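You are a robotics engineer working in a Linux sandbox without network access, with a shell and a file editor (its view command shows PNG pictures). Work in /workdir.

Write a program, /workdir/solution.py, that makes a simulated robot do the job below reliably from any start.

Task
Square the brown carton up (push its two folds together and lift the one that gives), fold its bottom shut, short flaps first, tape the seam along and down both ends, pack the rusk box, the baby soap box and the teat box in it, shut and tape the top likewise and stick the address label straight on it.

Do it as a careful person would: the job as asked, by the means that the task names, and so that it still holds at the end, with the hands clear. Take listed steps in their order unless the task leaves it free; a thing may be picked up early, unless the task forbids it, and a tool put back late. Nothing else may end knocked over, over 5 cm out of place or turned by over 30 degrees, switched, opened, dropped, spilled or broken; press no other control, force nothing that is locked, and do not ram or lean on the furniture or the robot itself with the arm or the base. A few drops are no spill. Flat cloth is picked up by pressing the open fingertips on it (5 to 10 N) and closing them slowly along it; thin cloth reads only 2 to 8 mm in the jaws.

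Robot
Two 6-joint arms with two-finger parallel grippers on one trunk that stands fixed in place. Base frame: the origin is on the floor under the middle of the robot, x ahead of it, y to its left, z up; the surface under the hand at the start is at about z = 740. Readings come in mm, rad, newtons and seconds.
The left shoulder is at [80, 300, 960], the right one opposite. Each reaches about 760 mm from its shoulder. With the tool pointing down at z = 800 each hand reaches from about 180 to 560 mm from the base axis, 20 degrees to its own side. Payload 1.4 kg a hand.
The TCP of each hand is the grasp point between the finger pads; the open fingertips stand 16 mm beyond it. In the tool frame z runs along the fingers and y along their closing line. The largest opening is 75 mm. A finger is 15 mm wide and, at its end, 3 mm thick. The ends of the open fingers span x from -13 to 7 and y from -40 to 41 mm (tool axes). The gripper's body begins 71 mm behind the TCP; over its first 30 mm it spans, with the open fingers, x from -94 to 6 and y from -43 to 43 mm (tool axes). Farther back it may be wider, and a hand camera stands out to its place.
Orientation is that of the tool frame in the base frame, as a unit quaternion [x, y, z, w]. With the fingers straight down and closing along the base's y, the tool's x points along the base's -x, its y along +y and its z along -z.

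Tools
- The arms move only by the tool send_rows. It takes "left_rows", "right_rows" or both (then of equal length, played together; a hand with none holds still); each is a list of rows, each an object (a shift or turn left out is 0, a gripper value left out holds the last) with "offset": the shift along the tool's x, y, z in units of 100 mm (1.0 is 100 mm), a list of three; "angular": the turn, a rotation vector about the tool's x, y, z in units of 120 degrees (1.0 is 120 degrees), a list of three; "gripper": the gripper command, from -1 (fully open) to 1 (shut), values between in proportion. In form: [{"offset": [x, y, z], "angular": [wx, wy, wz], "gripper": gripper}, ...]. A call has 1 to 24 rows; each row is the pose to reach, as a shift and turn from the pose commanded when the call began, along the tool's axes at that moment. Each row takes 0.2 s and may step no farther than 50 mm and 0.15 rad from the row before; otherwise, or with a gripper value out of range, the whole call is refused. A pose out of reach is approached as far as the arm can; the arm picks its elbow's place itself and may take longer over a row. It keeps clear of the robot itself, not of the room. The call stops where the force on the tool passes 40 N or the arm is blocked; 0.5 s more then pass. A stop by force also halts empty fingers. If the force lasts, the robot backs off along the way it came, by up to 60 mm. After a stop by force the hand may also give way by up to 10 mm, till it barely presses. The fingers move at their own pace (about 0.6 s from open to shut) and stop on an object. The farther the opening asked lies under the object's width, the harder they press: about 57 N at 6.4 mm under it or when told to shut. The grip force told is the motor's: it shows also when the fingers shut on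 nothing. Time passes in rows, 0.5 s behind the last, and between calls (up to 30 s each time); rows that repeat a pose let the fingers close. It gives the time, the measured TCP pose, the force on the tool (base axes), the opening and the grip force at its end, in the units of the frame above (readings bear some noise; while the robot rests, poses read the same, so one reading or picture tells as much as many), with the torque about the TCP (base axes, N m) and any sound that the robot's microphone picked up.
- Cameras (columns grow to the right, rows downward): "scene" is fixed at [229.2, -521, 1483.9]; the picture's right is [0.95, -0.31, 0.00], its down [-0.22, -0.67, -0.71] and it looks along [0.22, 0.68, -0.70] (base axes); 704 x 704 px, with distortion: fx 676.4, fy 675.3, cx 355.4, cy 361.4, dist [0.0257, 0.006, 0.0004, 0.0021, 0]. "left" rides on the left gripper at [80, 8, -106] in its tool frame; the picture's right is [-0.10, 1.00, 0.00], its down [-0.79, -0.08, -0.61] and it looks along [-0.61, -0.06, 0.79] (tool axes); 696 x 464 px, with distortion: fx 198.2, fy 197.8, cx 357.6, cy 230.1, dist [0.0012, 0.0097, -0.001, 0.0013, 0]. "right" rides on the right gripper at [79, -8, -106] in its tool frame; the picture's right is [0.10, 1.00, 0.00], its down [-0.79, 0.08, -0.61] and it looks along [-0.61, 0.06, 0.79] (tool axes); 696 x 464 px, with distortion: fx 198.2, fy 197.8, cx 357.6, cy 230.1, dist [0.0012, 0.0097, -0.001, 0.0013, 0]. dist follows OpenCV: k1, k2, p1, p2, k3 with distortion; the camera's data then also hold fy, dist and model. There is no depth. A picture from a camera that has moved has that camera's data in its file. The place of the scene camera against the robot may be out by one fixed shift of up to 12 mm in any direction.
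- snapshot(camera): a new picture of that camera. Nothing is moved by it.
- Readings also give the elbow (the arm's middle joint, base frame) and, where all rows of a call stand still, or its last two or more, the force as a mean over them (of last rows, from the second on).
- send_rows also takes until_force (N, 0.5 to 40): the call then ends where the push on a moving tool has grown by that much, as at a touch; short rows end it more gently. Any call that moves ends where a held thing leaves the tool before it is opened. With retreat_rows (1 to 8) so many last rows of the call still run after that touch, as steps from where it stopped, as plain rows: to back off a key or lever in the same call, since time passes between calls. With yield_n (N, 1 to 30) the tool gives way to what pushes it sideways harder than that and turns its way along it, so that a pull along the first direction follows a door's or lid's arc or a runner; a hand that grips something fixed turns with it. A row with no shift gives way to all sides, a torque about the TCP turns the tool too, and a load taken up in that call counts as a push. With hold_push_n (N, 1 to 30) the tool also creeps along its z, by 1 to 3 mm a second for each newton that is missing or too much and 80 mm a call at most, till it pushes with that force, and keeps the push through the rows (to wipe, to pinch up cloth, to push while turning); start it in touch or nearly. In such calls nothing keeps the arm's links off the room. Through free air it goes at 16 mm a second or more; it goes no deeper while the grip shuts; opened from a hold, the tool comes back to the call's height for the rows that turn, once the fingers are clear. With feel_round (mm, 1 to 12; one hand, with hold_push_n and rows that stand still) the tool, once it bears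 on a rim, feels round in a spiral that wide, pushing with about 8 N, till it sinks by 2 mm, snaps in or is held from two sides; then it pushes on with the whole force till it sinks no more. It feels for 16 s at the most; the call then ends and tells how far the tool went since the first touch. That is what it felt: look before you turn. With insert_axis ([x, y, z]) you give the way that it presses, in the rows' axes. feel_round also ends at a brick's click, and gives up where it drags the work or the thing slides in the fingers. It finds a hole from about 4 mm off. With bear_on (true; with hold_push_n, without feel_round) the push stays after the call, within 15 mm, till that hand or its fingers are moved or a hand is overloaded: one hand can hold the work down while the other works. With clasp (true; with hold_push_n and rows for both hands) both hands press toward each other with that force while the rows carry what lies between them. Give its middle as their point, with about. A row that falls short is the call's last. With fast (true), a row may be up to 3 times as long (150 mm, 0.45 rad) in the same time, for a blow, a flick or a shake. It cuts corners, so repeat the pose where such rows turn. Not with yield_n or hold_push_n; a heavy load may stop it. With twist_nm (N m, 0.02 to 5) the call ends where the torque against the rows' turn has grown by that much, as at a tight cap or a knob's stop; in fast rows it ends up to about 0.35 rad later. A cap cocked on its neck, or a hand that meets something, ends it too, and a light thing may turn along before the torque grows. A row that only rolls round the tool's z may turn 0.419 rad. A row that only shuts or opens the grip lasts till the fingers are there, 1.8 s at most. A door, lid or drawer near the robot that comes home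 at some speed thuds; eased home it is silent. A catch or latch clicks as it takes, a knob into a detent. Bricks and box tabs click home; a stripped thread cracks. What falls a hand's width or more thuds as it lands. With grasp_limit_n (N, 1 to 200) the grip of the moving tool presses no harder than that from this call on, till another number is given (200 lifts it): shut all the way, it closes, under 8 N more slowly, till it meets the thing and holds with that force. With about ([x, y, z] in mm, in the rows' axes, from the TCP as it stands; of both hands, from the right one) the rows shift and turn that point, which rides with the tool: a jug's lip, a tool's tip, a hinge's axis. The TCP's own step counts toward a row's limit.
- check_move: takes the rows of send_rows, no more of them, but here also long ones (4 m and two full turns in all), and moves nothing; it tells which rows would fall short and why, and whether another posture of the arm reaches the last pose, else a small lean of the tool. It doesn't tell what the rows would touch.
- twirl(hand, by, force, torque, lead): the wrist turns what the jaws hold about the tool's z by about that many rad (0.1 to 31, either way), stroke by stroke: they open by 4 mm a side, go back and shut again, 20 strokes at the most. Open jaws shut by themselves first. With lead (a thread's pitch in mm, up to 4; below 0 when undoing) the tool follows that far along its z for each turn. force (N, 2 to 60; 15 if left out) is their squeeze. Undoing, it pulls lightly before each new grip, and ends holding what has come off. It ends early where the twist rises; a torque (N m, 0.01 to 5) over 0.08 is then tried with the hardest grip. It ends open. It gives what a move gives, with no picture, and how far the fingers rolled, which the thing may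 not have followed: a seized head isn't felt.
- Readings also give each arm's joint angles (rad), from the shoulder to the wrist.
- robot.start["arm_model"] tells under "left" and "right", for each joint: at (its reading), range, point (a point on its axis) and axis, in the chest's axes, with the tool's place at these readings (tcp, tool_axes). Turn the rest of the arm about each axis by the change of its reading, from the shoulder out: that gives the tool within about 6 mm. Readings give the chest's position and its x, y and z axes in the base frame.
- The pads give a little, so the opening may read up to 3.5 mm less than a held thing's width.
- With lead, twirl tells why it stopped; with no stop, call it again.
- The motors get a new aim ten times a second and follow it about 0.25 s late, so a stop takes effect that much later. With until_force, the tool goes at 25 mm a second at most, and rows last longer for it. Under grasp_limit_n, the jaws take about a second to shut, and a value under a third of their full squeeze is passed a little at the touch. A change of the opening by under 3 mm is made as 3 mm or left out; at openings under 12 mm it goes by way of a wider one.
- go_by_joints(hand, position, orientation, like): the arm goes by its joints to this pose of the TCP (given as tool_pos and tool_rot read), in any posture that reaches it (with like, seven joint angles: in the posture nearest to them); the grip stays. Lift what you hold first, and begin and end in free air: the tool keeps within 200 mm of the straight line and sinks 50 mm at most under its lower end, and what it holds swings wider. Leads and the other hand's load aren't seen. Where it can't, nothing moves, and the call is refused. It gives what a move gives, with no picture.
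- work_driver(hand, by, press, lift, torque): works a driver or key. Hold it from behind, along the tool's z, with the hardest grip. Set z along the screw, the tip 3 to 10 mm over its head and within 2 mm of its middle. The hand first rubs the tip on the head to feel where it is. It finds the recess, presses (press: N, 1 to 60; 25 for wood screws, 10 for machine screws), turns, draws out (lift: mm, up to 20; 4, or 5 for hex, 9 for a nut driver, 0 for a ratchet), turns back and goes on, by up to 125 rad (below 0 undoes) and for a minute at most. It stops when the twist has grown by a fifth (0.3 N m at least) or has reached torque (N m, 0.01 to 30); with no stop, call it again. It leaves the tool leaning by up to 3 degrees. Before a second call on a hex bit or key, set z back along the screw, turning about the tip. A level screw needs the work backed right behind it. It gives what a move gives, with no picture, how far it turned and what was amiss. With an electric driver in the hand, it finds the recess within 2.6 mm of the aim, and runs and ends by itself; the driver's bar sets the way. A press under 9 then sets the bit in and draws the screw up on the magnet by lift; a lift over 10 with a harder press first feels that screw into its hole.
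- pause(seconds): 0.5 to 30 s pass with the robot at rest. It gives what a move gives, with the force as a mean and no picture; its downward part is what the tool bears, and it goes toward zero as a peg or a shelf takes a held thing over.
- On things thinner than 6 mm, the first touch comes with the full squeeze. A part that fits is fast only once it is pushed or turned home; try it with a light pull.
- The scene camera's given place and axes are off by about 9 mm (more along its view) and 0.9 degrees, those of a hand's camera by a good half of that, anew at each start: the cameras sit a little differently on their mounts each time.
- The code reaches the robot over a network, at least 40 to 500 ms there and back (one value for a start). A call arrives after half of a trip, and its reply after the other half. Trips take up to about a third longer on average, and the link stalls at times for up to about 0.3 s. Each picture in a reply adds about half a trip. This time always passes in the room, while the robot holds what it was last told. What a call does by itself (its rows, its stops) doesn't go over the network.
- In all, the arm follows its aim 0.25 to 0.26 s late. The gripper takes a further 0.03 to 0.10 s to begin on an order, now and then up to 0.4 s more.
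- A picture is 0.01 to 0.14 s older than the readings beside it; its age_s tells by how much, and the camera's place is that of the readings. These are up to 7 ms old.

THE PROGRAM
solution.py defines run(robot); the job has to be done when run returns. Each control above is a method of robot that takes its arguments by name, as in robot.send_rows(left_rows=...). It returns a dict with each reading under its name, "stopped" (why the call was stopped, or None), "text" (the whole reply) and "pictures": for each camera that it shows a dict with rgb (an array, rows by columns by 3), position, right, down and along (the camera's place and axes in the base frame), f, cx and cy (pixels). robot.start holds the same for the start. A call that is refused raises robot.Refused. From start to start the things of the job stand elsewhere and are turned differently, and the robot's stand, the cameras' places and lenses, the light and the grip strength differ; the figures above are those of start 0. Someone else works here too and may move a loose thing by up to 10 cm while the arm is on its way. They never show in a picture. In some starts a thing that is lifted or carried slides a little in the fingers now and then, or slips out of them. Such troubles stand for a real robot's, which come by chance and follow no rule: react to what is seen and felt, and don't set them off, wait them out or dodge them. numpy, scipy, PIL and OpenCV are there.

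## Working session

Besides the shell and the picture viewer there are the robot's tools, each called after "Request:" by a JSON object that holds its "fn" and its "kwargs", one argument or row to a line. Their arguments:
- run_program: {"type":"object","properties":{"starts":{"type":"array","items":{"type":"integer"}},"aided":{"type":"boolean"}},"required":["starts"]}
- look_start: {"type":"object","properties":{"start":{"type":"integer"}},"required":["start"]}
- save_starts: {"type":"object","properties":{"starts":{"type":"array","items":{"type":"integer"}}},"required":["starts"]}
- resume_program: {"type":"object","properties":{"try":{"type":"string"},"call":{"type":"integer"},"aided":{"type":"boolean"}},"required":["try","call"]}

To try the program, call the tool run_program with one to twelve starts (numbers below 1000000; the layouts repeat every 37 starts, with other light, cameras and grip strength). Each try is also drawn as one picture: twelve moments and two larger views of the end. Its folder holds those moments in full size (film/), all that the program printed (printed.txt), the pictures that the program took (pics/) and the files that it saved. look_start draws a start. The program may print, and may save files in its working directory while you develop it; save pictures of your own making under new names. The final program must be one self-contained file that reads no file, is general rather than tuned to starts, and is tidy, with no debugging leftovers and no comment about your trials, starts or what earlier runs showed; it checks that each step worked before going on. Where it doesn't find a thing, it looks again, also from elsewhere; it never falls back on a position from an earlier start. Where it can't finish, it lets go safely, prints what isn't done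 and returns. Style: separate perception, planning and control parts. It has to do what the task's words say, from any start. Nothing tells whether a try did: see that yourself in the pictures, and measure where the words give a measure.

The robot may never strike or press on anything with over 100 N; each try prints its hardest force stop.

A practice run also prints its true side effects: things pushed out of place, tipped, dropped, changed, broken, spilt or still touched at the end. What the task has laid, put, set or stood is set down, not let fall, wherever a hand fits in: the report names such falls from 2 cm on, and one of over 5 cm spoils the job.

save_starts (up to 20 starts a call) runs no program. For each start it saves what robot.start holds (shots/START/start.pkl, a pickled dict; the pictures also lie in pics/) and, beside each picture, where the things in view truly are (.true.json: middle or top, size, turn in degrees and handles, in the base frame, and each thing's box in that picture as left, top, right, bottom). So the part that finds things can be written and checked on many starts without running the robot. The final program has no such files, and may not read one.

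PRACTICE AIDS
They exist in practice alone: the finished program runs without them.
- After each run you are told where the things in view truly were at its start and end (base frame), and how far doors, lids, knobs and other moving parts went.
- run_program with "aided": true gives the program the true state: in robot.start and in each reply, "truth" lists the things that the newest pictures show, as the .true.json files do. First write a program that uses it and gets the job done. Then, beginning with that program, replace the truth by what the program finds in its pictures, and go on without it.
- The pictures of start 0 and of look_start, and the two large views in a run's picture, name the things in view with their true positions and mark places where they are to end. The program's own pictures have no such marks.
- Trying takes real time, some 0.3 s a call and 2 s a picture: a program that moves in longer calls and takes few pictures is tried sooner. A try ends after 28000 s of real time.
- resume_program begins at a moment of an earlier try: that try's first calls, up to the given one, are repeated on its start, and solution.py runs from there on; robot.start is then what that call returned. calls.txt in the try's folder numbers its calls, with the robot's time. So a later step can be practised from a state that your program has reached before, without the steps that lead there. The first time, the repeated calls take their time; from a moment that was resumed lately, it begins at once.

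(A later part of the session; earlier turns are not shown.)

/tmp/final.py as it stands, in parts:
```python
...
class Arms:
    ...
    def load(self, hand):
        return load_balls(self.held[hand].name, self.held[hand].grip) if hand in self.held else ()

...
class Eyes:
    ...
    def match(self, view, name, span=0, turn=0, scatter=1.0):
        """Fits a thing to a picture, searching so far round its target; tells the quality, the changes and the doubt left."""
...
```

View /workdir/m.png

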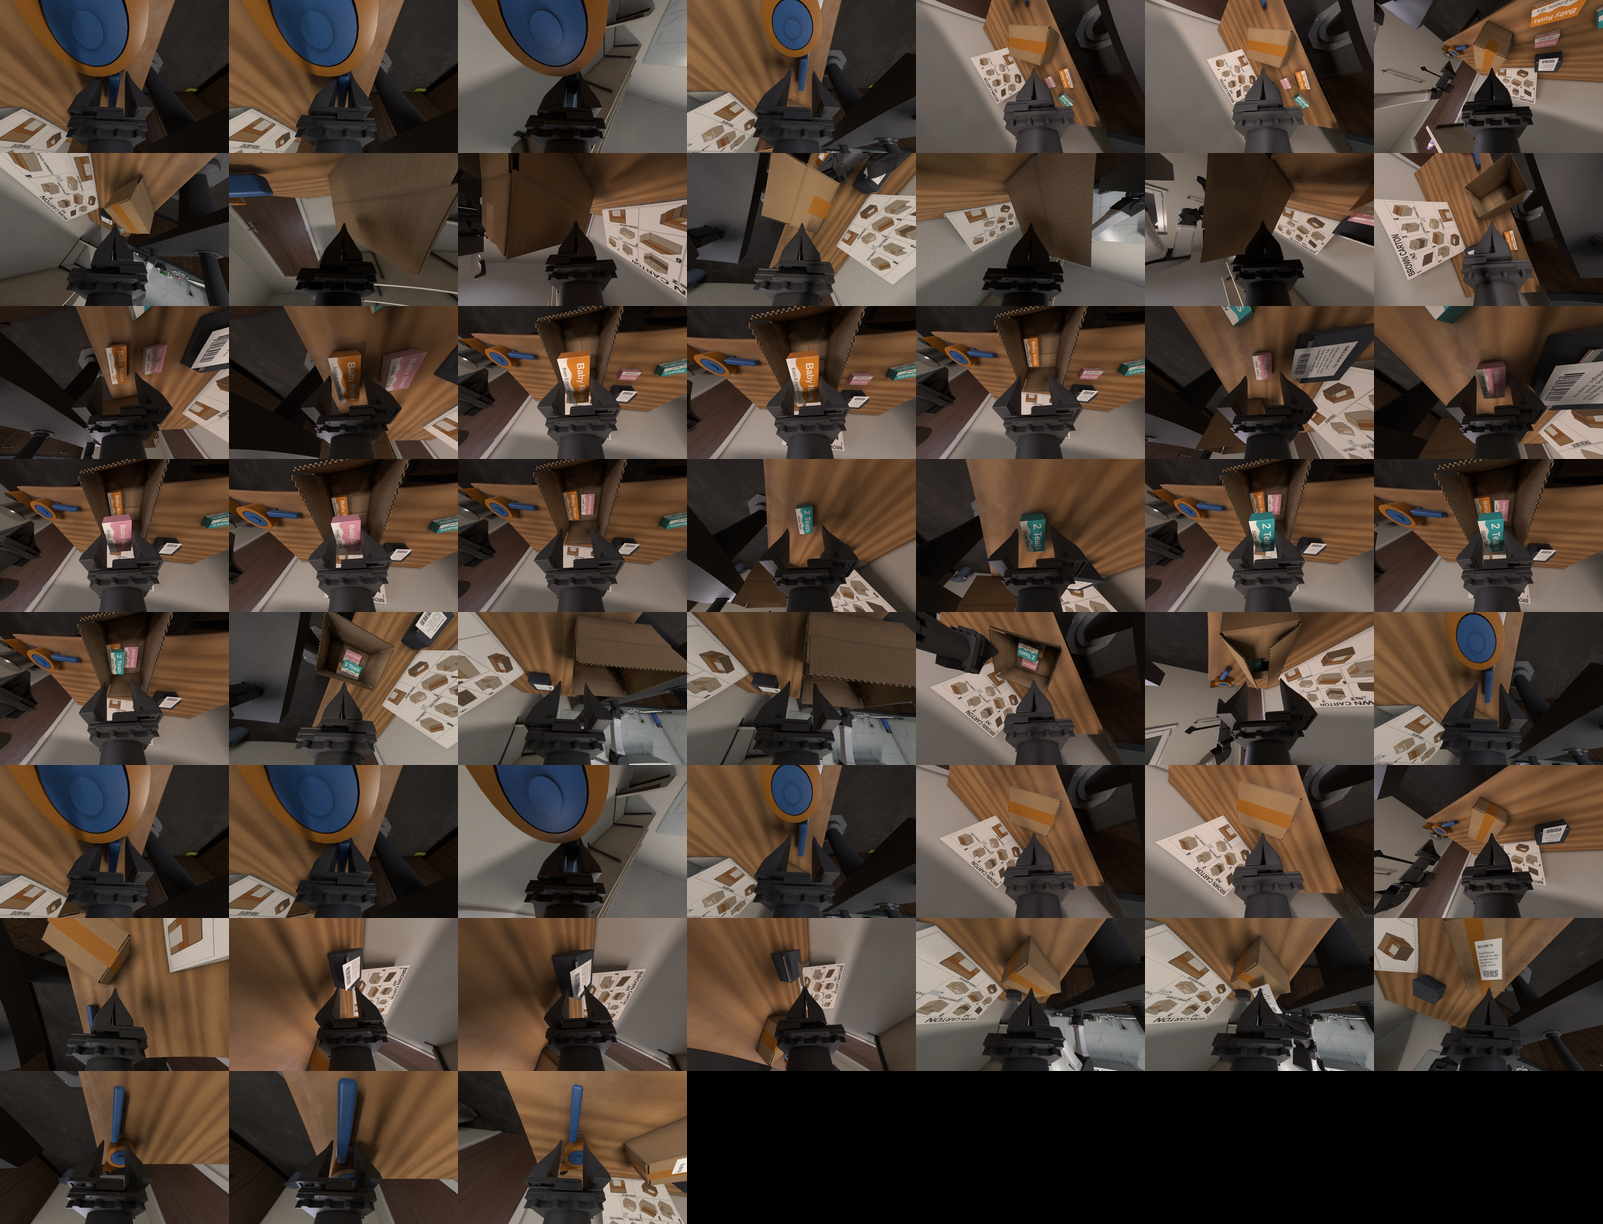

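```bash
cd /workdir; cat > dev/keyviews.py <<'E'
import sys,glob,re,json,cv2,numpy as np
rows=[]
for run in sys.argv[1:]:
    P=sorted(glob.glob(f'runs/{run}/pics/*.png'))[3:]
    s=''.join(p.split('_')[-1][0] for p in P)
    pos=[np.array(json.load(open(p[:-3]+'json'))['position']) for p in P]
    # seam checks: two or more high left views, one low left view, one right view
    idx=[i for i in range(20,len(s)-3) if s[i:i+3]=='llr' and s[i-1]=='l' and pos[i][2]>1000 and pos[i+1][2]<pos[i][2]-40 and 'rrrr' in s[max(0,i-9):i]]
    lab=[i for i in range(idx[-1],len(s)) if s[i]=='r' and pos[i][2]>960 and i>idx[-1]+6]
    pk=[i for i in range(idx[0],idx[-1]) if s[i:i+4]=='lrrr' and s[i-6:i]=='l'*6]
    sel=[idx[0],idx[0]+1,idx[0]+2,pk[-1] if pk else 0,idx[-1],idx[-1]+1,idx[-1]+2,lab[0] if lab else 0]
    row=[]
    for i in sel:
        im=cv2.imread(P[i])[0:270,200:520]; im=(255*(im/255.)**0.7).astype(np.uint8)
        row.append(cv2.resize(im,None,fx=.62,fy=.62,interpolation=cv2.INTER_AREA))
    row=np.hstack(row); cv2.putText(row,run.split('start')[1],(3,16),0,.6,(0,255,255),2); rows.append(row)
cv2.imwrite('m.png',np.vstack(rows))
E
python3 dev/keyviews.py $(ls runs | grep ^102_)
```

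```text
(no output)
```

View /workdir/m.png

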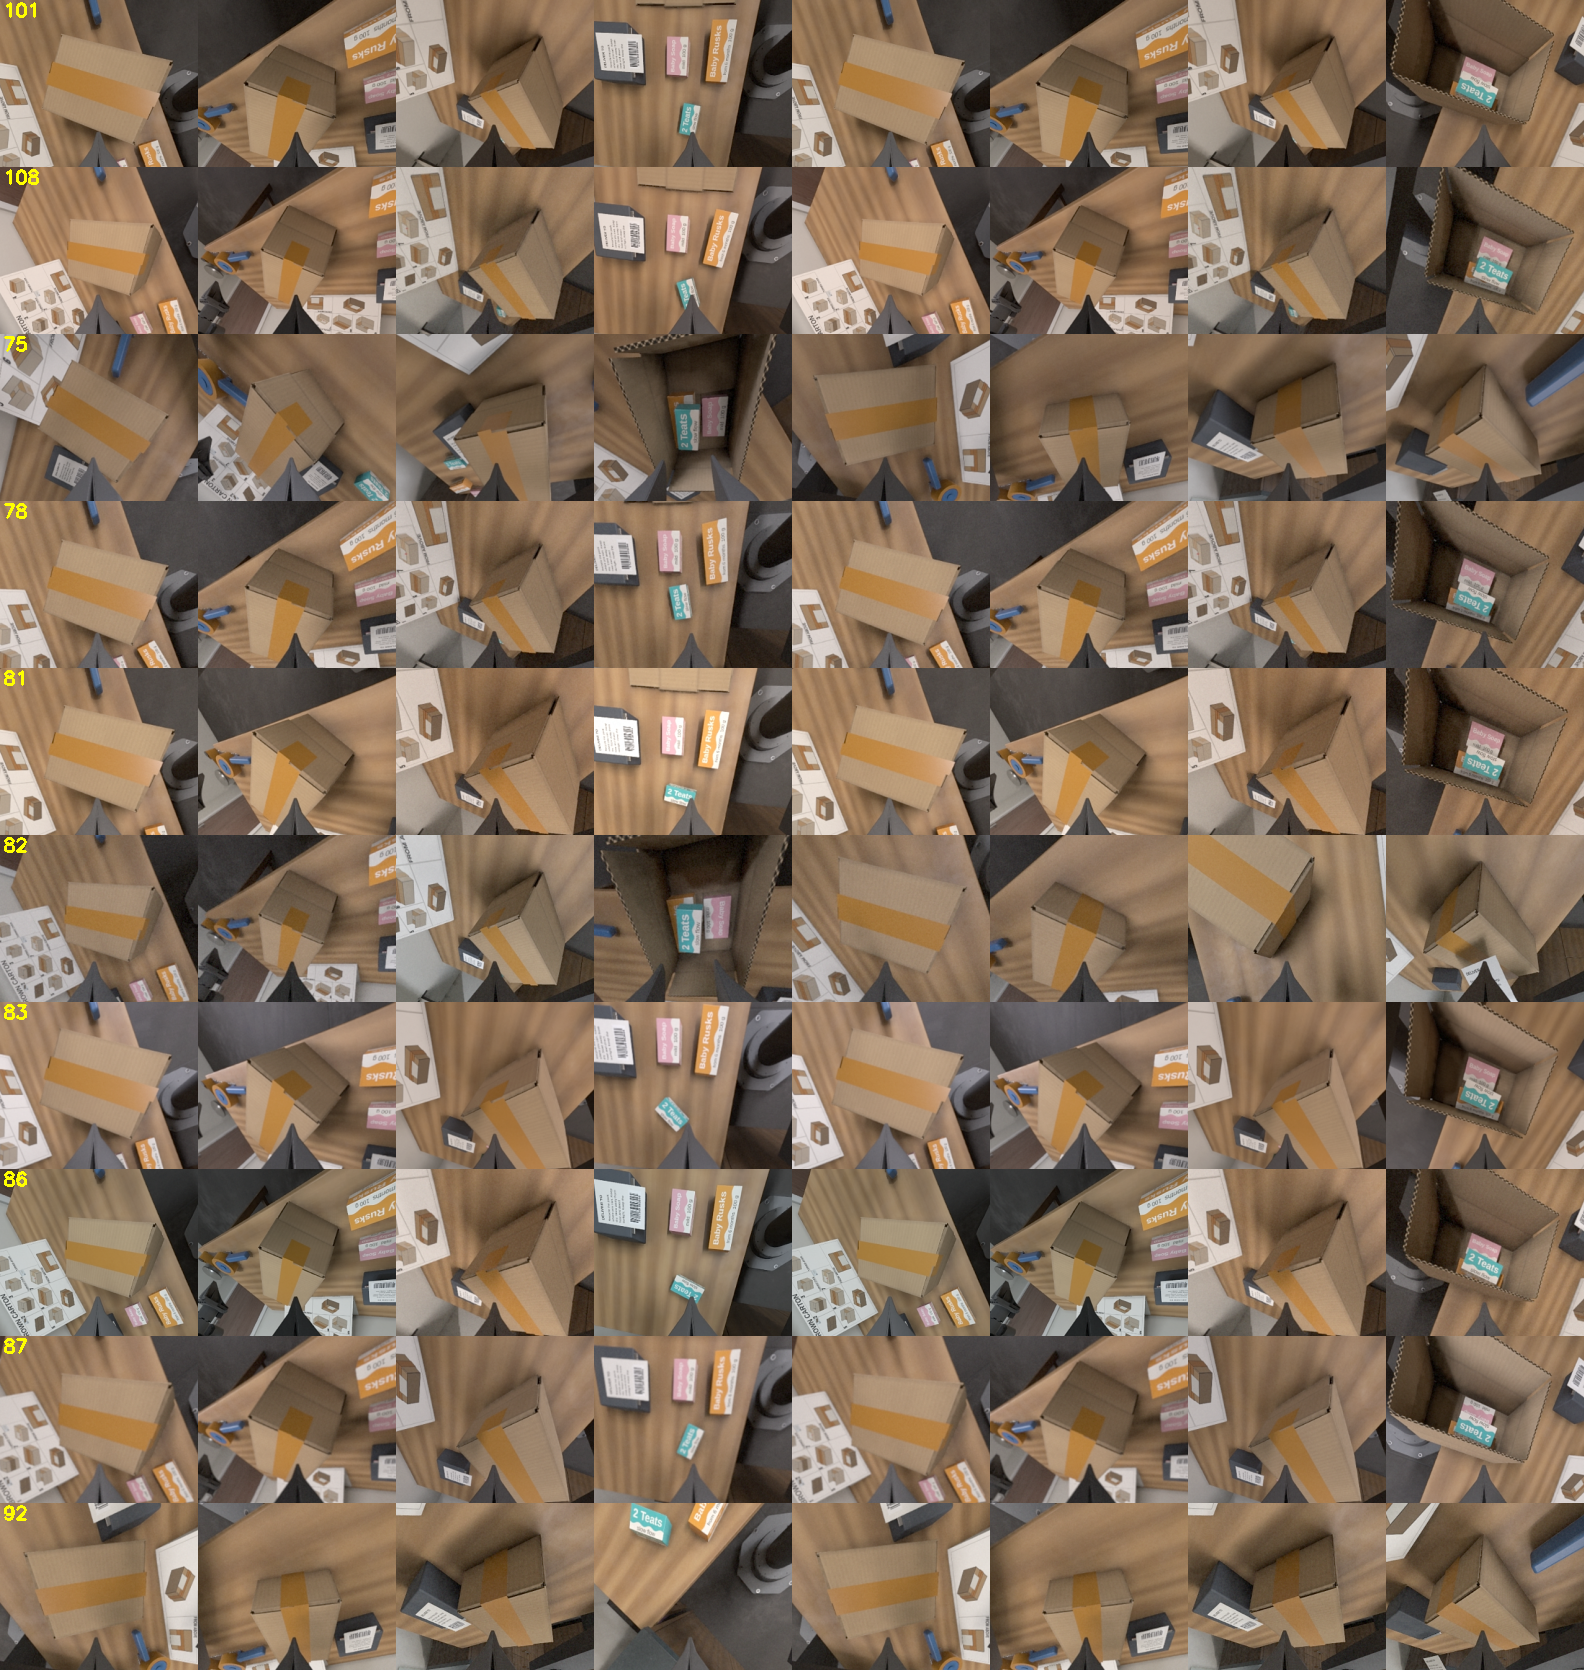

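```bash
cd /workdir; cat > dev/keyviews.py <<'E'
import sys,glob,re,json,cv2,numpy as np
rows=[]
for run in sys.argv[1:]:
    P=sorted(glob.glob(f'runs/{run}/pics/*.png'))[3:]
    s=''.join(p.split('_')[-1][0] for p in P); n=[int(p.split('/')[-1][:3]) for p in P]
    pos=[np.array(json.load(open(p[:-3]+'json'))['position']) for p in P]
    # after the long run of calls that tapes: one right view (gun put down), left views, one right view
    ends=[i+m.end()-1 for i in range(20,len(s)) if n[i]-n[i-1]>22 and s[i-1]=='r' and (m:=re.match('r+l{3,}r',s[i:]))]
    lab=[i for i in range(ends[-1],len(s)) if s[i]=='r' and n[i]-n[i-1]>14]
    pk=[i for i in range(ends[0],ends[-1]) if s[i:i+2]=='lr' and s[i-6:i]=='l'*6]
    sel=[ends[0]-2,ends[0]-1,ends[0],pk[-1] if pk else 0,ends[-1]-2,ends[-1]-1,ends[-1],lab[0] if lab else 0]
    if len(ends)!=2: print(run,'seam checks',len(ends))
    row=[]
    for i in sel:
        im=cv2.imread(P[i])[0:270,200:520]; im=(255*(im/255.)**0.7).astype(np.uint8)
        row.append(cv2.resize(im,None,fx=.58,fy=.58,interpolation=cv2.INTER_AREA))
    row=np.hstack(row); cv2.putText(row,run.split('start')[1],(3,16),0,.6,(0,255,255),2); rows.append(row)
cv2.imwrite('m.png',np.vstack(rows))
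E
python3 dev/keyviews.py $(ls runs | grep ^102_)
```

```text
(no output)
```

View /workdir/m.png

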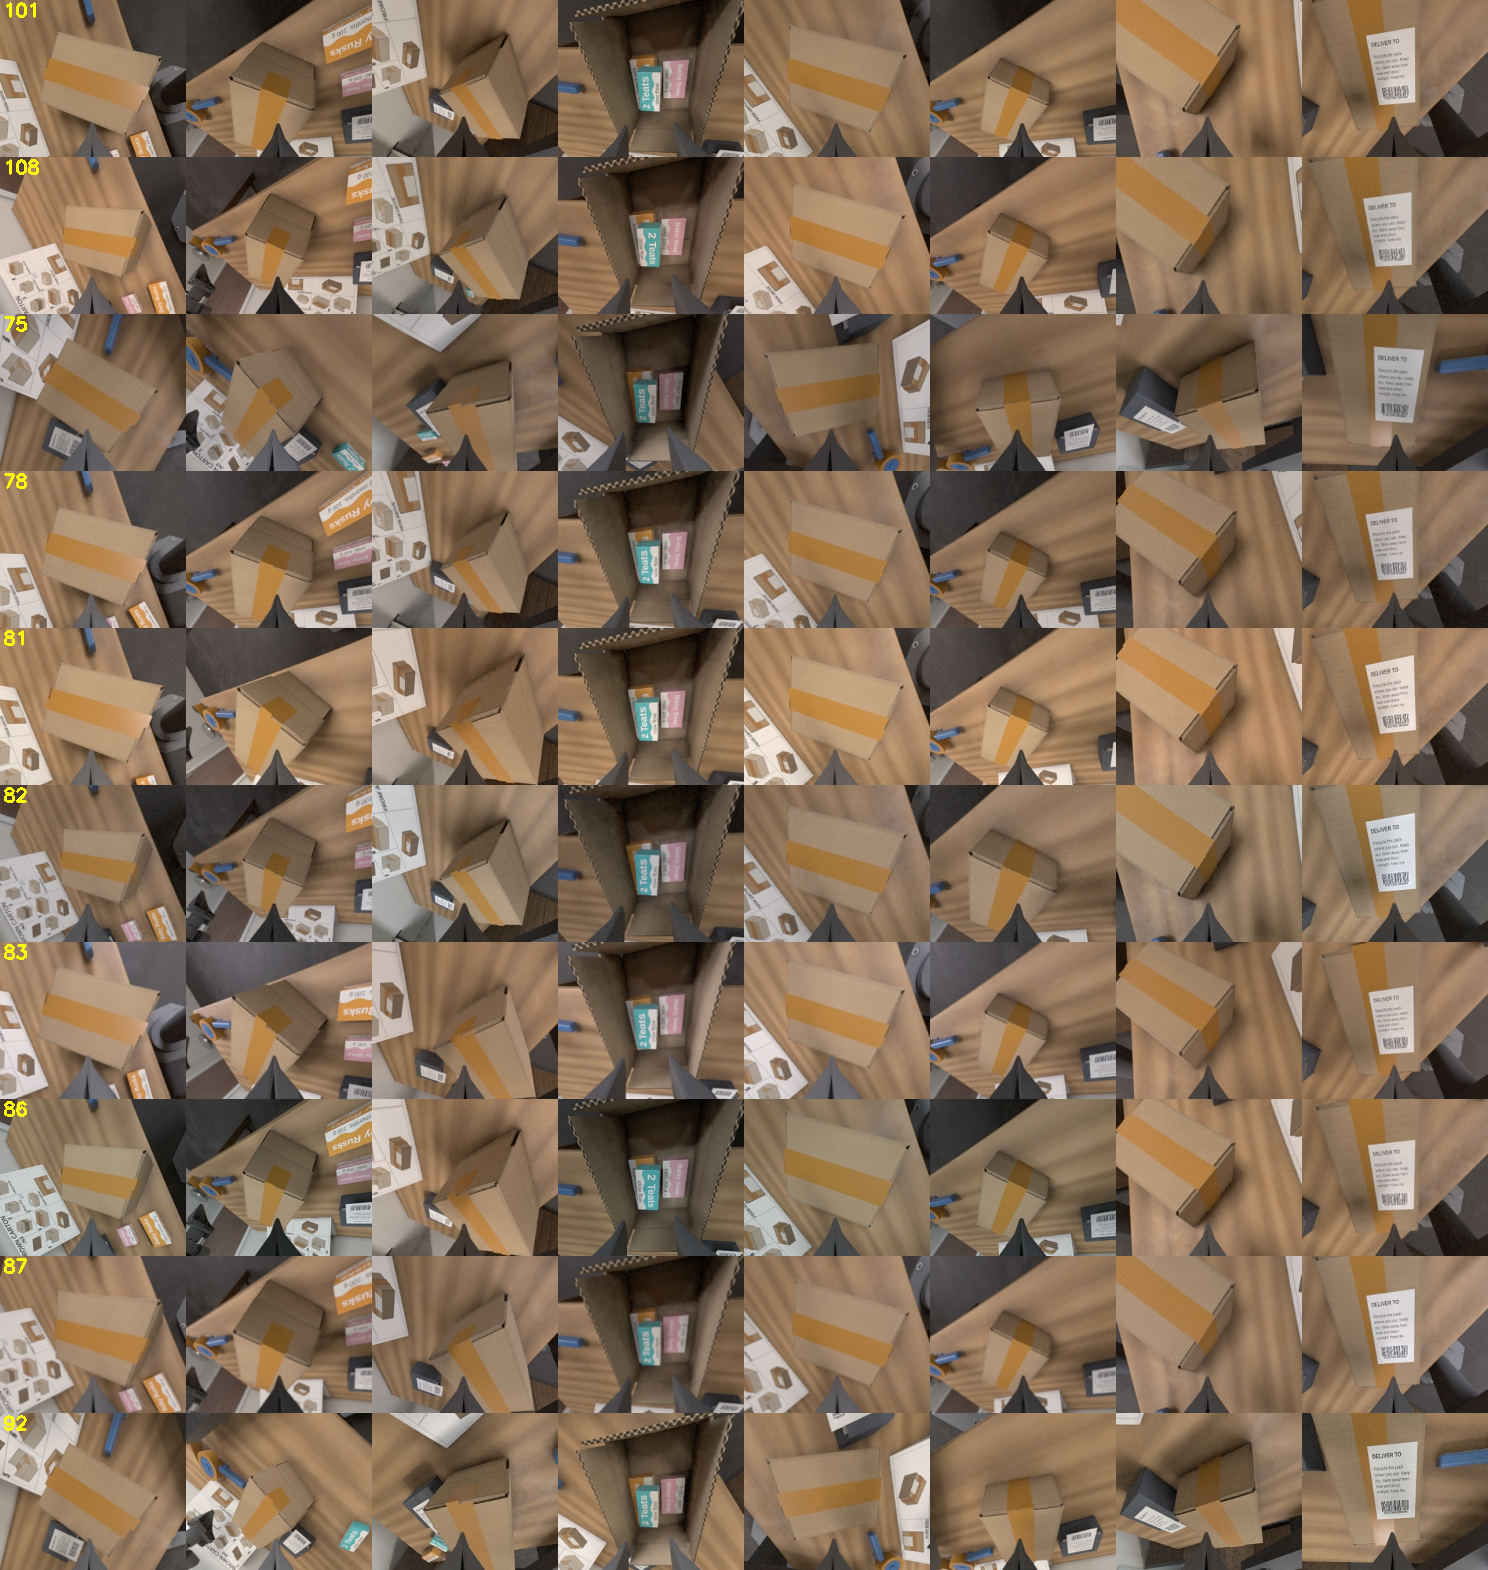

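```bash
cd /workdir; grep -n "#" solution.py | grep -v "# ---" | cut -c1-170; grep -n -i "truth\|open(\|pickle\|trial\|debug\|imwrite\|print(" solution.py | cut -c1-150; python3 - <<'E'
import ast
t=ast.parse(open('/workdir/solution.py').read())
for f in ast.walk(t):
    if isinstance(f,ast.FunctionDef):
        st={n.id for n in ast.walk(f) if isinstance(n,ast.Name) and isinstance(n.ctx,ast.Store)}|{a.arg for a in f.args.args}
        ld={n.id for n in ast.walk(f) if isinstance(n,ast.Name) and isinstance(n.ctx,ast.Load)}
        if st-ld-{'_','self'}: print(f.name,f.lineno,st-ld-{'_','self'})
at={n.attr for n in ast.walk(t) if isinstance(n,ast.Attribute) and isinstance(n.ctx,ast.Store)}-{n.attr for n in ast.walk(t) if isinstance(n,ast.Attribute) and isinstance(n.ctx,ast.Load)}
print(at)
E
```

```text
162:EASY_LOW = np.array([-1.6, -0.25, 0.68, -1.36, 0.21, -1.88])      # free of the limits and of the robot's own body
164:JOINT_STIFFNESS = np.array([300, 300, 300, 14, 14.5, 12.0])     # N m per rad
340:# The fixed parts of the workplace, in the frame of the label as it waits on its feeder.
371:        self.skew = skew        # how far the short walls are turned clockwise from square
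373:        self.creased = {}       # the angles that bent flaps spring back to
472:        self.wanted = np.array([22] * len(blocks) + [40])       # the distances to keep in free air
496:JOINT_WEIGHT = np.array([450, 450, 380, 240, 180, 110.0])       # mm of motion per rad
918:    # The first measure holds in any shade, the second under any sheen.
957:TINTS = {"label": ((0, 181), (0, 0.3), 0.5),            # hue and its range, saturation from and to, least brightness
970:LEAP_COST = 0.05        # how much better a fit has to be where a thing is not expected
971:TAPE_WORTH = 0.15, 0.06, 0.06       # how much it counts for a fit that it has tape on the seam and on each end
972:# How far a thing may lie from where it is sought: shift and turn, then a carton's skew and flaps.
1224:# Where the fingertips bear to slide the flat carton, and the packed one.
1306:FOLDED = 55.0                           # beyond this a short flap is no longer pinched
1307:SPRUNG, HANDED_OVER = 40.0, 65.0        # where a long flap springs back to, and where one hand takes it over from the other
1388:BERTHS = {"rusk box": (20, -38, 0, -18), "baby soap box": (10, 32, 0, 9), "teat box": (20, -29, 40, -9)}     # x, y, height, tilt
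1426:# The tape gun's frame: x toward its nose, z along the roller.
1459:# The roller's place and the nose's angle before the tape is laid, and while it is drawn over the blade.
1462:# Where the tape has to be, with the hand that can look there and the surface's normal.
1748:            # Fingertips set too low lift both layers and are held back; set too high, they run on over the fold.
1521:        if not self.can_open(self.flat):
1535:    def can_open(self, F):
1625:    def in_the_open(self, name):
1721:                print(f"Trying to {what}: {trouble}")
1799:            return layout.can_open(F) and min(layout.opening_margins(F)) > 0
1806:        if not layout.can_open(footing(self.room.carton)):
2094:            goal, point = layout.in_the_open(name)
2238:            print("Not done: " + ", ".join(to_do))
2241:    print("The carton is packed, taped and labelled.")
set()
```

```bash
cd /workdir; n=$(grep -n "def stand_on_top" solution.py | cut -d: -f1); sed -n "$n,\$p" solution.py | head -375
```

```text
    def stand_on_top(self):
        """Lifts the lying carton by a bottom flap and stands it on its open top."""
        arms, carton = self.arms, self.room.carton
        if self.is_retry:
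            self.eyes.tell_apart([(carton.pose, carton.skew), (self.layout.standing, carton.skew)])
            if carton.pose[2, 2] > 0.5:
                return
        self.reach_for(LEFT, "carton", lambda: roof_hook(carton.squared_about("far long"), 0), 45, 50, LYING)
        start, end = carton.squared_about("far long"), self.layout.standing
        arms.line(LEFT, [roof_hook(start, deg) for deg in (TIPPED / 2, TIPPED)], jaws=16, step=10)
        self.shut_on(LEFT, "flap", CARD, 2.3)
        arms.line(LEFT, [roof_pinch(C) for C in way_onto_top(start, end)], step=12, turn=0.08)
        carton.pose = end @ inv(start) @ carton.pose
        arms.grip(LEFT, 40)
        arms.line(LEFT, backed(roof_pinch(end), 45), step=12)

    def hold_far_short_flap(self, goal, drag):
        """Pinches the far short flap, and drags the carton to the goal by it if need be."""
        arms, carton = self.arms, self.room.carton
        self.reach_for(RIGHT, "carton", lambda: far_short_pinch(carton.squared_about("far short"), carton.flaps["far short"]), 45, 50, OPEN)
        self.shut_on(RIGHT, "flap", CARD, 2.3)
        if drag:
            way = [between(carton.pose, goal, f) for f in np.linspace(0, 1, 6)]
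            arms.line(RIGHT, [far_short_pinch(C, carton.flaps["far short"]) for C in way], step=12, turn=0.07)
            carton.pose = goal
            self.eyes.find("carton", LEFT, OPEN)

    def carry(self, goal):
        """Takes the carton by the near short flap as well, pulls it square and sets it down, keeping hold."""
        carton = self.room.carton
        self.pinch(LEFT, near_short_pinch(carton.squared_about("near short"), carton.flaps["near short"]))
        way = [raised(between(carton.pose, goal, f), 8) for f in np.linspace(0, 1, 6)] + [goal]
        self.arms.lines({LEFT: [*map(near_short_pinch, way, np.linspace(carton.flaps["near short"], -10, len(way)))],
                         RIGHT: [*map(far_short_pinch, way, np.linspace(carton.flaps["far short"], 10, len(way)))]}, step=12, turn=0.07)
        carton.pose, carton.skew, carton.flaps["far short"] = goal, 0.0, 10

    def pinch(self, hand, T, opening=50):
        """Takes a flap between the jaws."""
        self.arms.travel(hand, eased(hand, backed(T, 45)), jaws=opening)
        self.arms.line(hand, T, step=12)
        self.shut_on(hand, "flap", CARD, 2.3)

    def push_flap(self, hand, side, push, angles, held_at):
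        """One hand pushes a flap over while the other steadies the carton by its pinch."""
        arms, C, holder = self.arms, self.room.carton.pose, OTHER[hand]
        for deg in angles:
            given = (tip_of(arms.read[holder]) - tip_of(held_at)) * (1, 1, 0)
            T = moved(push(C, deg), given)
            (force, _), = load = flap_load(C, side, deg, T)
            miss = arms.servo(hand, T, load, along={holder: arms.leaning(holder, held_at, [(-force * (1, 1, 0), tip_of(held_at))])})
            if miss > (9 if deg == angles[-1] else 15):
                raise Trouble(f"the {side} flap does not give")
            self.room.carton.bend(side, deg)

    def fold_near_short_flap(self):
        """Begins with both short flaps in the jaws, and bends the near one so far in that it stays shut."""
        arms, C = self.arms, self.room.carton.pose
        arms.line(LEFT, near_short_fork(C, -5), jaws=FORK, step=5)
        self.push_flap(LEFT, "near short", near_short_fork, (16, 32, 48, 64, 80), far_short_pinch(C, 10))
        arms.bias[LEFT] *= 0
        arms.line(LEFT, moved(near_short_fork(C, 82), -C[:3, 0] * FORK / 3), step=5)
        arms.line(LEFT, near_short_push(C, 84), jaws=0, turn=0.12)
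        self.push_flap(LEFT, "near short", near_short_push, (100, 130, 163), far_short_pinch(C, 10))
        arms.line(LEFT, [near_short_push(C, deg) for deg in (140, 115, 90, 60)], step=12, turn=0.1)

    def fold_far_flaps(self):
        """Begins with the far short flap in the right jaws, unless it is down; folds it, and the far long flap over it."""
        arms, C, flaps = self.arms, self.room.carton.pose, self.room.carton.flaps
        way_out = [moved(far_short_fork(C, 90), C[:3, :3] @ shift) for shift in ((0, 0, 12), (0, -15, 45), (0, -20, 70))]
        self.pinch(LEFT, long_pinch(C, "far long", flaps["far long"]))
        self.roll_long_flap("far long", 0)
        if flaps["far short"] < FOLDED:
            arms.line(RIGHT, far_short_fork(C, flaps["far short"] - 2), jaws=FORK, step=5)
        else:
            arms.travel(RIGHT, way_out[-1], jaws=FORK)
            arms.line(RIGHT, way_out[::-1], step=12)
        angles = [deg for deg in (20, 36, 54, 72) if deg > flaps["far short"]] + [90]
        self.push_flap(RIGHT, "far short", far_short_fork, angles, long_pinch(C, "far long", 0))
        arms.bias[LEFT] *= 0
        self.roll_long_flap("far long", 58)
        arms.line(RIGHT, way_out, step=12)
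        self.roll_long_flap("far long", HANDED_OVER)
        self.hold_far_long_flap()
        self.leave_long_flap("far long")

    def roll_long_flap(self, side, goal):
        """Turns the pinched flap about its hinge."""
        arms, carton = self.arms, self.room.carton
        arms.line(LEFT, [long_pinch(carton.pose, side, deg) for deg in np.linspace(carton.flaps[side], goal, 5)[1:]], turn=0.08)
        if np.linalg.norm(tip_of(arms.read[LEFT]) - tip_of(arms.aim[LEFT])) > 24:
            raise Trouble(f"the {side} flap does not give")
        carton.bend(side, goal)

    def leave_long_flap(self, side):
        carton = self.room.carton
        self.arms.grip(LEFT, 14)
        self.arms.line(LEFT, backed(long_pinch(carton.pose, side, carton.flaps[side]), 37), step=12)

    def press(self, hand, T, force, **pace):
        self.arms.line(hand, self.arms.leaning(hand, T, [(-Z * force, tip_of(T))]), **{"step": 8, **pace})

    def hold_far_long_flap(self):
        C = self.room.carton.pose
        self.arms.travel(RIGHT, far_long_press(C, HANDED_OVER, 30), jaws=0)
        self.press(RIGHT, far_long_press(C, HANDED_OVER), 6)

    def fold_near_long_flap(self):
        """Begins with the right fingertips on the far long flap, and leaves both long flaps ajar over the short ones."""
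        carton, C = self.room.carton, self.room.carton.pose
        self.press(RIGHT, far_long_press(C, 90), 10)
        carton.bend("far long", 90)
        self.pinch(LEFT, long_pinch(C, "near long", carton.flaps["near long"]))
        self.roll_long_flap("near long", 80)
        self.roll_long_flap("near long", SPRUNG)
        self.leave_long_flap("near long")
        self.arms.line(RIGHT, [far_long_press(C, deg) for deg in (75, 60, 45)] + [far_long_press(C, 45, 45)], step=10)
        carton.flaps["far long"] = 45

    def hold_seam(self):
        """Presses both long flaps shut with the left fingertips."""
        arms, carton = self.arms, self.room.carton
        arms.park(RIGHT)
        if not carton.taped:
            carton.flaps.update({side: min(carton.flaps[side], 50) for side in ("near long", "far long")})
        self.approach(LEFT, "carton", lambda: raised(seam_hold(carton.pose, SPRUNG)[0], 40), 75, AJAR)
        for deg in (SPRUNG, 50, 62, 75, 90):
            T, opening = seam_hold(carton.pose, deg)
            self.press(LEFT, T, 13 * sind(deg) * (deg > SPRUNG), jaws=opening)
        carton.flaps.update({"near long": 90, "far long": 90})

    def gun_aim(self, roller, nose, force=np.zeros(3)):
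        """The right hand's aim for a roller that exerts this force; both in the carton's frame."""
        C = self.room.carton.pose
        G = gun_at(C, roller + self.gun_offset, nose)
        loads = [(Z * GUN_WEIGHT, app(G, GUN_CENTRE)), (C[:3, :3] @ force, app(G, ROLLER))]
        return self.arms.leaning(RIGHT, G @ GUN_WORK_GRIP, loads)

    def roller_place(self):
        return app(inv(self.room.carton.pose) @ self.arms.read[RIGHT] @ inv(GUN_WORK_GRIP), ROLLER)

    def roll_tape(self, stops):
        """Rolls from stop to stop; each reading corrects the surface's place and the pull that the tape needs."""
        for start, stop in zip(stops, stops[1:]):
            aims = []
            for s in np.linspace(start, stop, 2 + int(abs(stop - start) / 12))[1:]:
                roller, normal, ahead = seam_path(s)
                aims.append(self.gun_aim(roller, seam_nose(s), self.pull * ahead - seam_pressure(s) * normal))
            self.arms.line(RIGHT, aims, step=7, turn=0.1)
            error = self.roller_place() - roller - self.gun_offset
            self.pull = np.clip(self.pull - 0.12 * error @ ahead, -2, 3)
            if max(abs(normal)) > 0.99:
                self.gun_offset = np.clip(self.gun_offset + 0.7 * (error @ normal) * normal, -18, 18)
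            if error @ ahead < -28:
                raise Trouble("the roller is stuck")

    def roll_over_edge(self, s):
        """Goes straight on from s till the roller sinks over the edge, which tells where the next face is."""
        roller, normal, ahead = seam_path(s)
        level = self.roller_place() @ normal
        for run in range(10, 54, 7):
            self.arms.line(RIGHT, self.gun_aim(roller + run * ahead, seam_nose(s + run), self.pull * ahead - 4.5 * normal), step=7, turn=0.1)
            sunk = np.clip(level - self.roller_place() @ normal, 0, ROLLER_RADIUS)
            if sunk > 6:
                beyond = abs(ahead) @ (END, 0, TOP) + np.sqrt(sunk * (2 * ROLLER_RADIUS - sunk))
                self.gun_offset += ((self.roller_place() - self.gun_offset) @ ahead - beyond) * ahead
                return
        raise Trouble("the tape gun does not get over the carton's edge")

    def bring_gun(self):
        """Takes the tape gun to where the tape begins, and makes sure that it has not slid in the jaws on the way."""
        self.gun_offset, self.pull = np.zeros(3), 0.0
        self.take_gun(GUN_WORK_GRIP)
        before = self.eyes.gun_hub()
        self.arms.lift(RIGHT, 120)
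        self.arms.travel(RIGHT, moved(self.gun_aim(*TAPE_STANDOFF), self.room.carton.pose[:3, :3] @ (12, 0, 30)))
        self.arms.line(RIGHT, self.gun_aim(*TAPE_STANDOFF), step=7)
        after = self.eyes.gun_hub()
        if (before & after).sum() < 0.88 * (before | after).sum():
            raise Trouble("the tape gun has slid in the jaws")

    def tape_seam(self):
        arms, C = self.arms, self.room.carton.pose
        arms.line(RIGHT, self.gun_aim(seam_path(TAPE_START)[0] + 10 * X, 20), step=7)
        self.roll_tape((TAPE_START, TAPE_START, -157, -142))
        self.roll_over_edge(-142)
        self.gun_offset += 5 * Z
        self.roll_tape((-122, -118, -105, -80, -40))
        self.room.carton.taped = True
        arms.line(LEFT, raised(seam_hold(C)[0], 50), step=10)
        arms.travel(LEFT, side_hold(C, 30), jaws=0)
        self.press(LEFT, side_hold(C), 12)
        self.roll_tape((-40, 20, 70, 96))
        self.roll_over_edge(96)
        self.roll_tape((132, 140, 152, 166, TAPE_END))
        arms.heard.clear()
        arms.line(RIGHT, [self.gun_aim(*roller) for roller in TAPE_CUT], step=12)
        if not any("snap" in sound for sound in arms.heard):
            raise Trouble("the tape did not part")
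        arms.line(LEFT, side_hold(C, 40), step=10)

    def tumble(self, way, axle):
        """Clasps the carton between the fingertips, at both ends of an axle across it, and takes it along way(its pose)."""
        arms, carton, slack = self.arms, self.room.carton, 0.0
        normals = {hand: SIDE[hand] * Y for hand in HANDS}

        def aim(hand, C, out, push=0):
            T = C @ moved(touches[hand], normals[hand] * out)
            return arms.leaning(hand, T, [(-push * C[:3, :3] @ normals[hand], tip_of(T))])

        for _ in range(3):
            before = carton.pose
            touches = {hand: best_touch(hand, wall_touches(before, axle, n), [before @ pose(20 * n), *way(before)],
                                        self.room.blocks(but=("carton",))) for hand, n in normals.items()}
            for hand in HANDS[::-1]:
                self.approach(hand, "carton", lambda: aim(hand, carton.pose, 20), 0, SHUT)
            if near(before, carton.pose, 12, 0.1):
                break
        arms.lines({hand: aim(hand, carton.pose, 2) for hand in HANDS}, step=8)
        for C in [carton.pose] * 2 + way(carton.pose):
            arms.lines({hand: aim(hand, C, slack, 9) for hand in HANDS}, step=10, turn=0.1)
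            beyond = np.mean([normals[hand] @ (tip_of(inv(C) @ arms.read[hand]) - tip_of(touches[hand])) for hand in HANDS])
            slack += 0.7 * (beyond - slack)
            carton.pose = C
            if slack < -14:
                raise Trouble("the carton is not between the hands")
        arms.lines({hand: aim(hand, C, slack + 2) for hand in HANDS}, step=4)
        arms.lines({hand: aim(hand, C, 22) for hand in HANDS}, step=10)

    def turn_over(self):
        """Two quarter turns, by way of the far short wall onto the taped bottom."""
        carton = self.room.carton
        if self.is_retry:
            self.eyes.tell_apart([(settled(carton.pose, quarters), 0.0) for quarters in range(3)])
        if carton.pose[2, 2] > 0.5:
            self.tumble(self.layout.way_to_packing, -10 * Z)
            carton.pose = settled(carton.pose, 1)
            self.eyes.find("carton", RIGHT, SHUT)
        if carton.pose[2, 2] > -0.5:
            self.tumble(partial(way_upright, self.layout.packing), -28 * Z)
            carton.pose = settled(carton.pose, 2)
        self.arms.park(RIGHT)
        self.room.carton = Carton(self.eyes.find("carton", LEFT, SHUT) @ pose((0, 0, 0), rot(Y, 180)), False)

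    def pick(self, name):
        """Lifts a box, first sliding it out where it is hemmed in or too far for an upright hand."""
        def checked_grip():
            if layout.room_to_grip(name, self.eyes.pose_of(name), grip) < 0:
                raise Trouble(f"there is no room for the fingers round the {name}")
            return self.eyes.pose_of(name) @ grip

        def has_room(T):
            return layout.room_to_grip(name, T, layout.best_grip(name, T)) > 4

        layout, size = self.layout, GOODS[name]
        if not has_room(self.eyes.pose_of(name)) and not has_room(self.eyes.find(name, LEFT)):
            goal, point = layout.in_the_open(name)
            self.slide(name, goal, has_room, {LEFT: point}, 8)
        grip = layout.best_grip(name, self.eyes.pose_of(name))
        self.reach_for(LEFT, name, checked_grip, 82, 75)
        self.shut_on(LEFT, name, size[1] - 1, 4 + size[2] * abs(grip[2, 1]), force=10)
        self.arms.take_up(LEFT, name, grip)
        self.arms.lift(LEFT, 80)

    def stow(self, name):
        """Sets the held box down in the carton."""
        arms, carton, way = self.arms, self.room.carton, stowing_way(name)
        self.reach_for(LEFT, "carton", lambda: eased(LEFT, carton.pose @ way[0]), 42, None, OPEN)
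        way = [arms.aim[LEFT]] + [eased(LEFT, carton.pose @ T) for T in way[1:]]
        arms.line(LEFT, way[1:-1], step=15)
        arms.lower(LEFT, way[-1])
        self.let_go(LEFT, carton.pose @ berth(name))
        arms.line(LEFT, way[::-1] + [eased(LEFT, raised(way[0], 42))], step=15)

    def pack(self, name):
        self.pick(name)
        self.stow(name)
        if (abs(inv(self.room.carton.pose) @ self.eyes.find(name, LEFT, here=True))[:2, 3] > (HALF_LENGTH, HALF_WIDTH)).any():
            raise Trouble(f"the {name} is not in the carton")

    def fold_end(self):
        """Folds the flaps that are not folded yet."""
        carton = self.room.carton
        goal = self.layout.bottom if carton.other_end_open else self.layout.top
        for name in () if carton.other_end_open else GOODS:
            self.room.take_out(name)
        carton.flaps.update(carton.creased)
        for hand in (RIGHT, LEFT, RIGHT) if self.is_retry else (RIGHT,):
            self.arms.park(OTHER[hand])
            self.eyes.find("carton", hand, BENT if self.is_retry else OPEN)
        if carton.flaps["far short"] < FOLDED:
            near_is_open = carton.flaps["near short"] < FOLDED
            self.hold_far_short_flap(goal, not (carton.other_end_open and near_is_open))
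            if near_is_open:
                self.carry(goal)
                self.fold_near_short_flap()
        if carton.flaps["far long"] < 20:
            self.fold_far_flaps()
        else:
            self.hold_far_long_flap()
        self.fold_near_long_flap()

    def is_taped(self):
        self.eyes.find("carton", LEFT, SHUT)
        for hand, line, normal in TAPE_LINES:
            self.arms.park(OTHER[hand])
            if not self.eyes.sees_tape(hand, line, normal):
                return False
        return True

    def tape_end(self):
        if self.room.carton.taped and self.is_taped():
            return
        self.hold_seam()
        self.bring_gun()
        self.tape_seam()
        self.set_down(RIGHT, self.layout.gun_rest)
        if not self.is_taped():
            raise Trouble("the tape does not cover the seam and both ends")

    def take_label(self):
        """Peels the label off its feeder, first sliding the carton out of the hand's way."""
        def has_room(C):
            return min(self.layout.labelling_margins(C)) > 5

        arms, C = self.arms, self.room.carton.pose
        arms.park(RIGHT)
        if not has_room(C):
            self.slide("carton", best_place(C, self.layout.labelling_margins, 25), has_room, LID_POINTS, 10, SHUT)
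        self.reach_for(LEFT, "label", lambda: self.eyes.pose_of("label") @ LABEL_GRIP, 50, 36)
        self.shut_on(LEFT, "label", 0, 2)
        arms.line(LEFT, peeling_way(self.eyes.pose_of("label")), step=10)
        if self.eyes.looks_white("label", LEFT):
            raise Trouble("the label did not come off its feeder")
        arms.take_up(LEFT, "label", LABEL_GRIP)

    def lay_label(self):
        """Lays the label down from its free end, where the right fingertips pin it while the left ones let go."""
        arms, carton = self.arms, self.room.carton
        for _ in range(2):
            self.approach(RIGHT, "carton", lambda: label_dab(carton.pose @ LABEL_SPOT @ pose(-50 * Y), 100, 60), 0, SHUT)
            S = carton.pose @ LABEL_SPOT
            arms.travel(LEFT, label_hold(S, 100))
        del arms.held[LEFT]
        arms.line(LEFT, [label_hold(S, height) for height in (66, 50, 30, 14, 9)], step=6)
        arms.line(RIGHT, label_dab(S, 45, 15))
        self.press(RIGHT, label_dab(S, 45), 6)
        arms.grip(LEFT, 14)
        arms.line(LEFT, [S @ pose(shift) @ LABEL_GRIP for shift in ((-19, 0, 9), (-60, 0, 14), (-80, 0, 60))], step=6)
        arms.park(LEFT)

    def stick_label(self):
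        """Lays the label on the carton and dabs it on all over."""
        arms, carton = self.arms, self.room.carton
        if LEFT in arms.held:
            self.lay_label()
        else:
            self.approach(RIGHT, "carton", lambda: label_dab(carton.pose @ LABEL_SPOT, 25, 60), 50, SHUT)
        S = carton.pose @ LABEL_SPOT
        for x in (25, 0, -25, -45):
            arms.line(RIGHT, [raised(arms.read[RIGHT], 14), label_dab(S, x, 14)], jaws=50)
            self.press(RIGHT, label_dab(S, x), 7)
        arms.line(RIGHT, label_dab(S, 0, 70))
        self.room.place("stuck label", S)
        if not near(self.eyes.find("stuck label", RIGHT), S, 30, 0.15):
            raise Trouble("the label is not straight on its spot")

    def move_gun(self, goal):
        self.take_gun(GUN_CARRY_GRIP)
        self.arms.lift(RIGHT, 55)
        self.set_down(RIGHT, goal)
        self.arms.park(RIGHT)

    def survey(self):
        self.eyes.survey(3 if self.is_retry else 1)
        self.layout = Layout(self.room)
```

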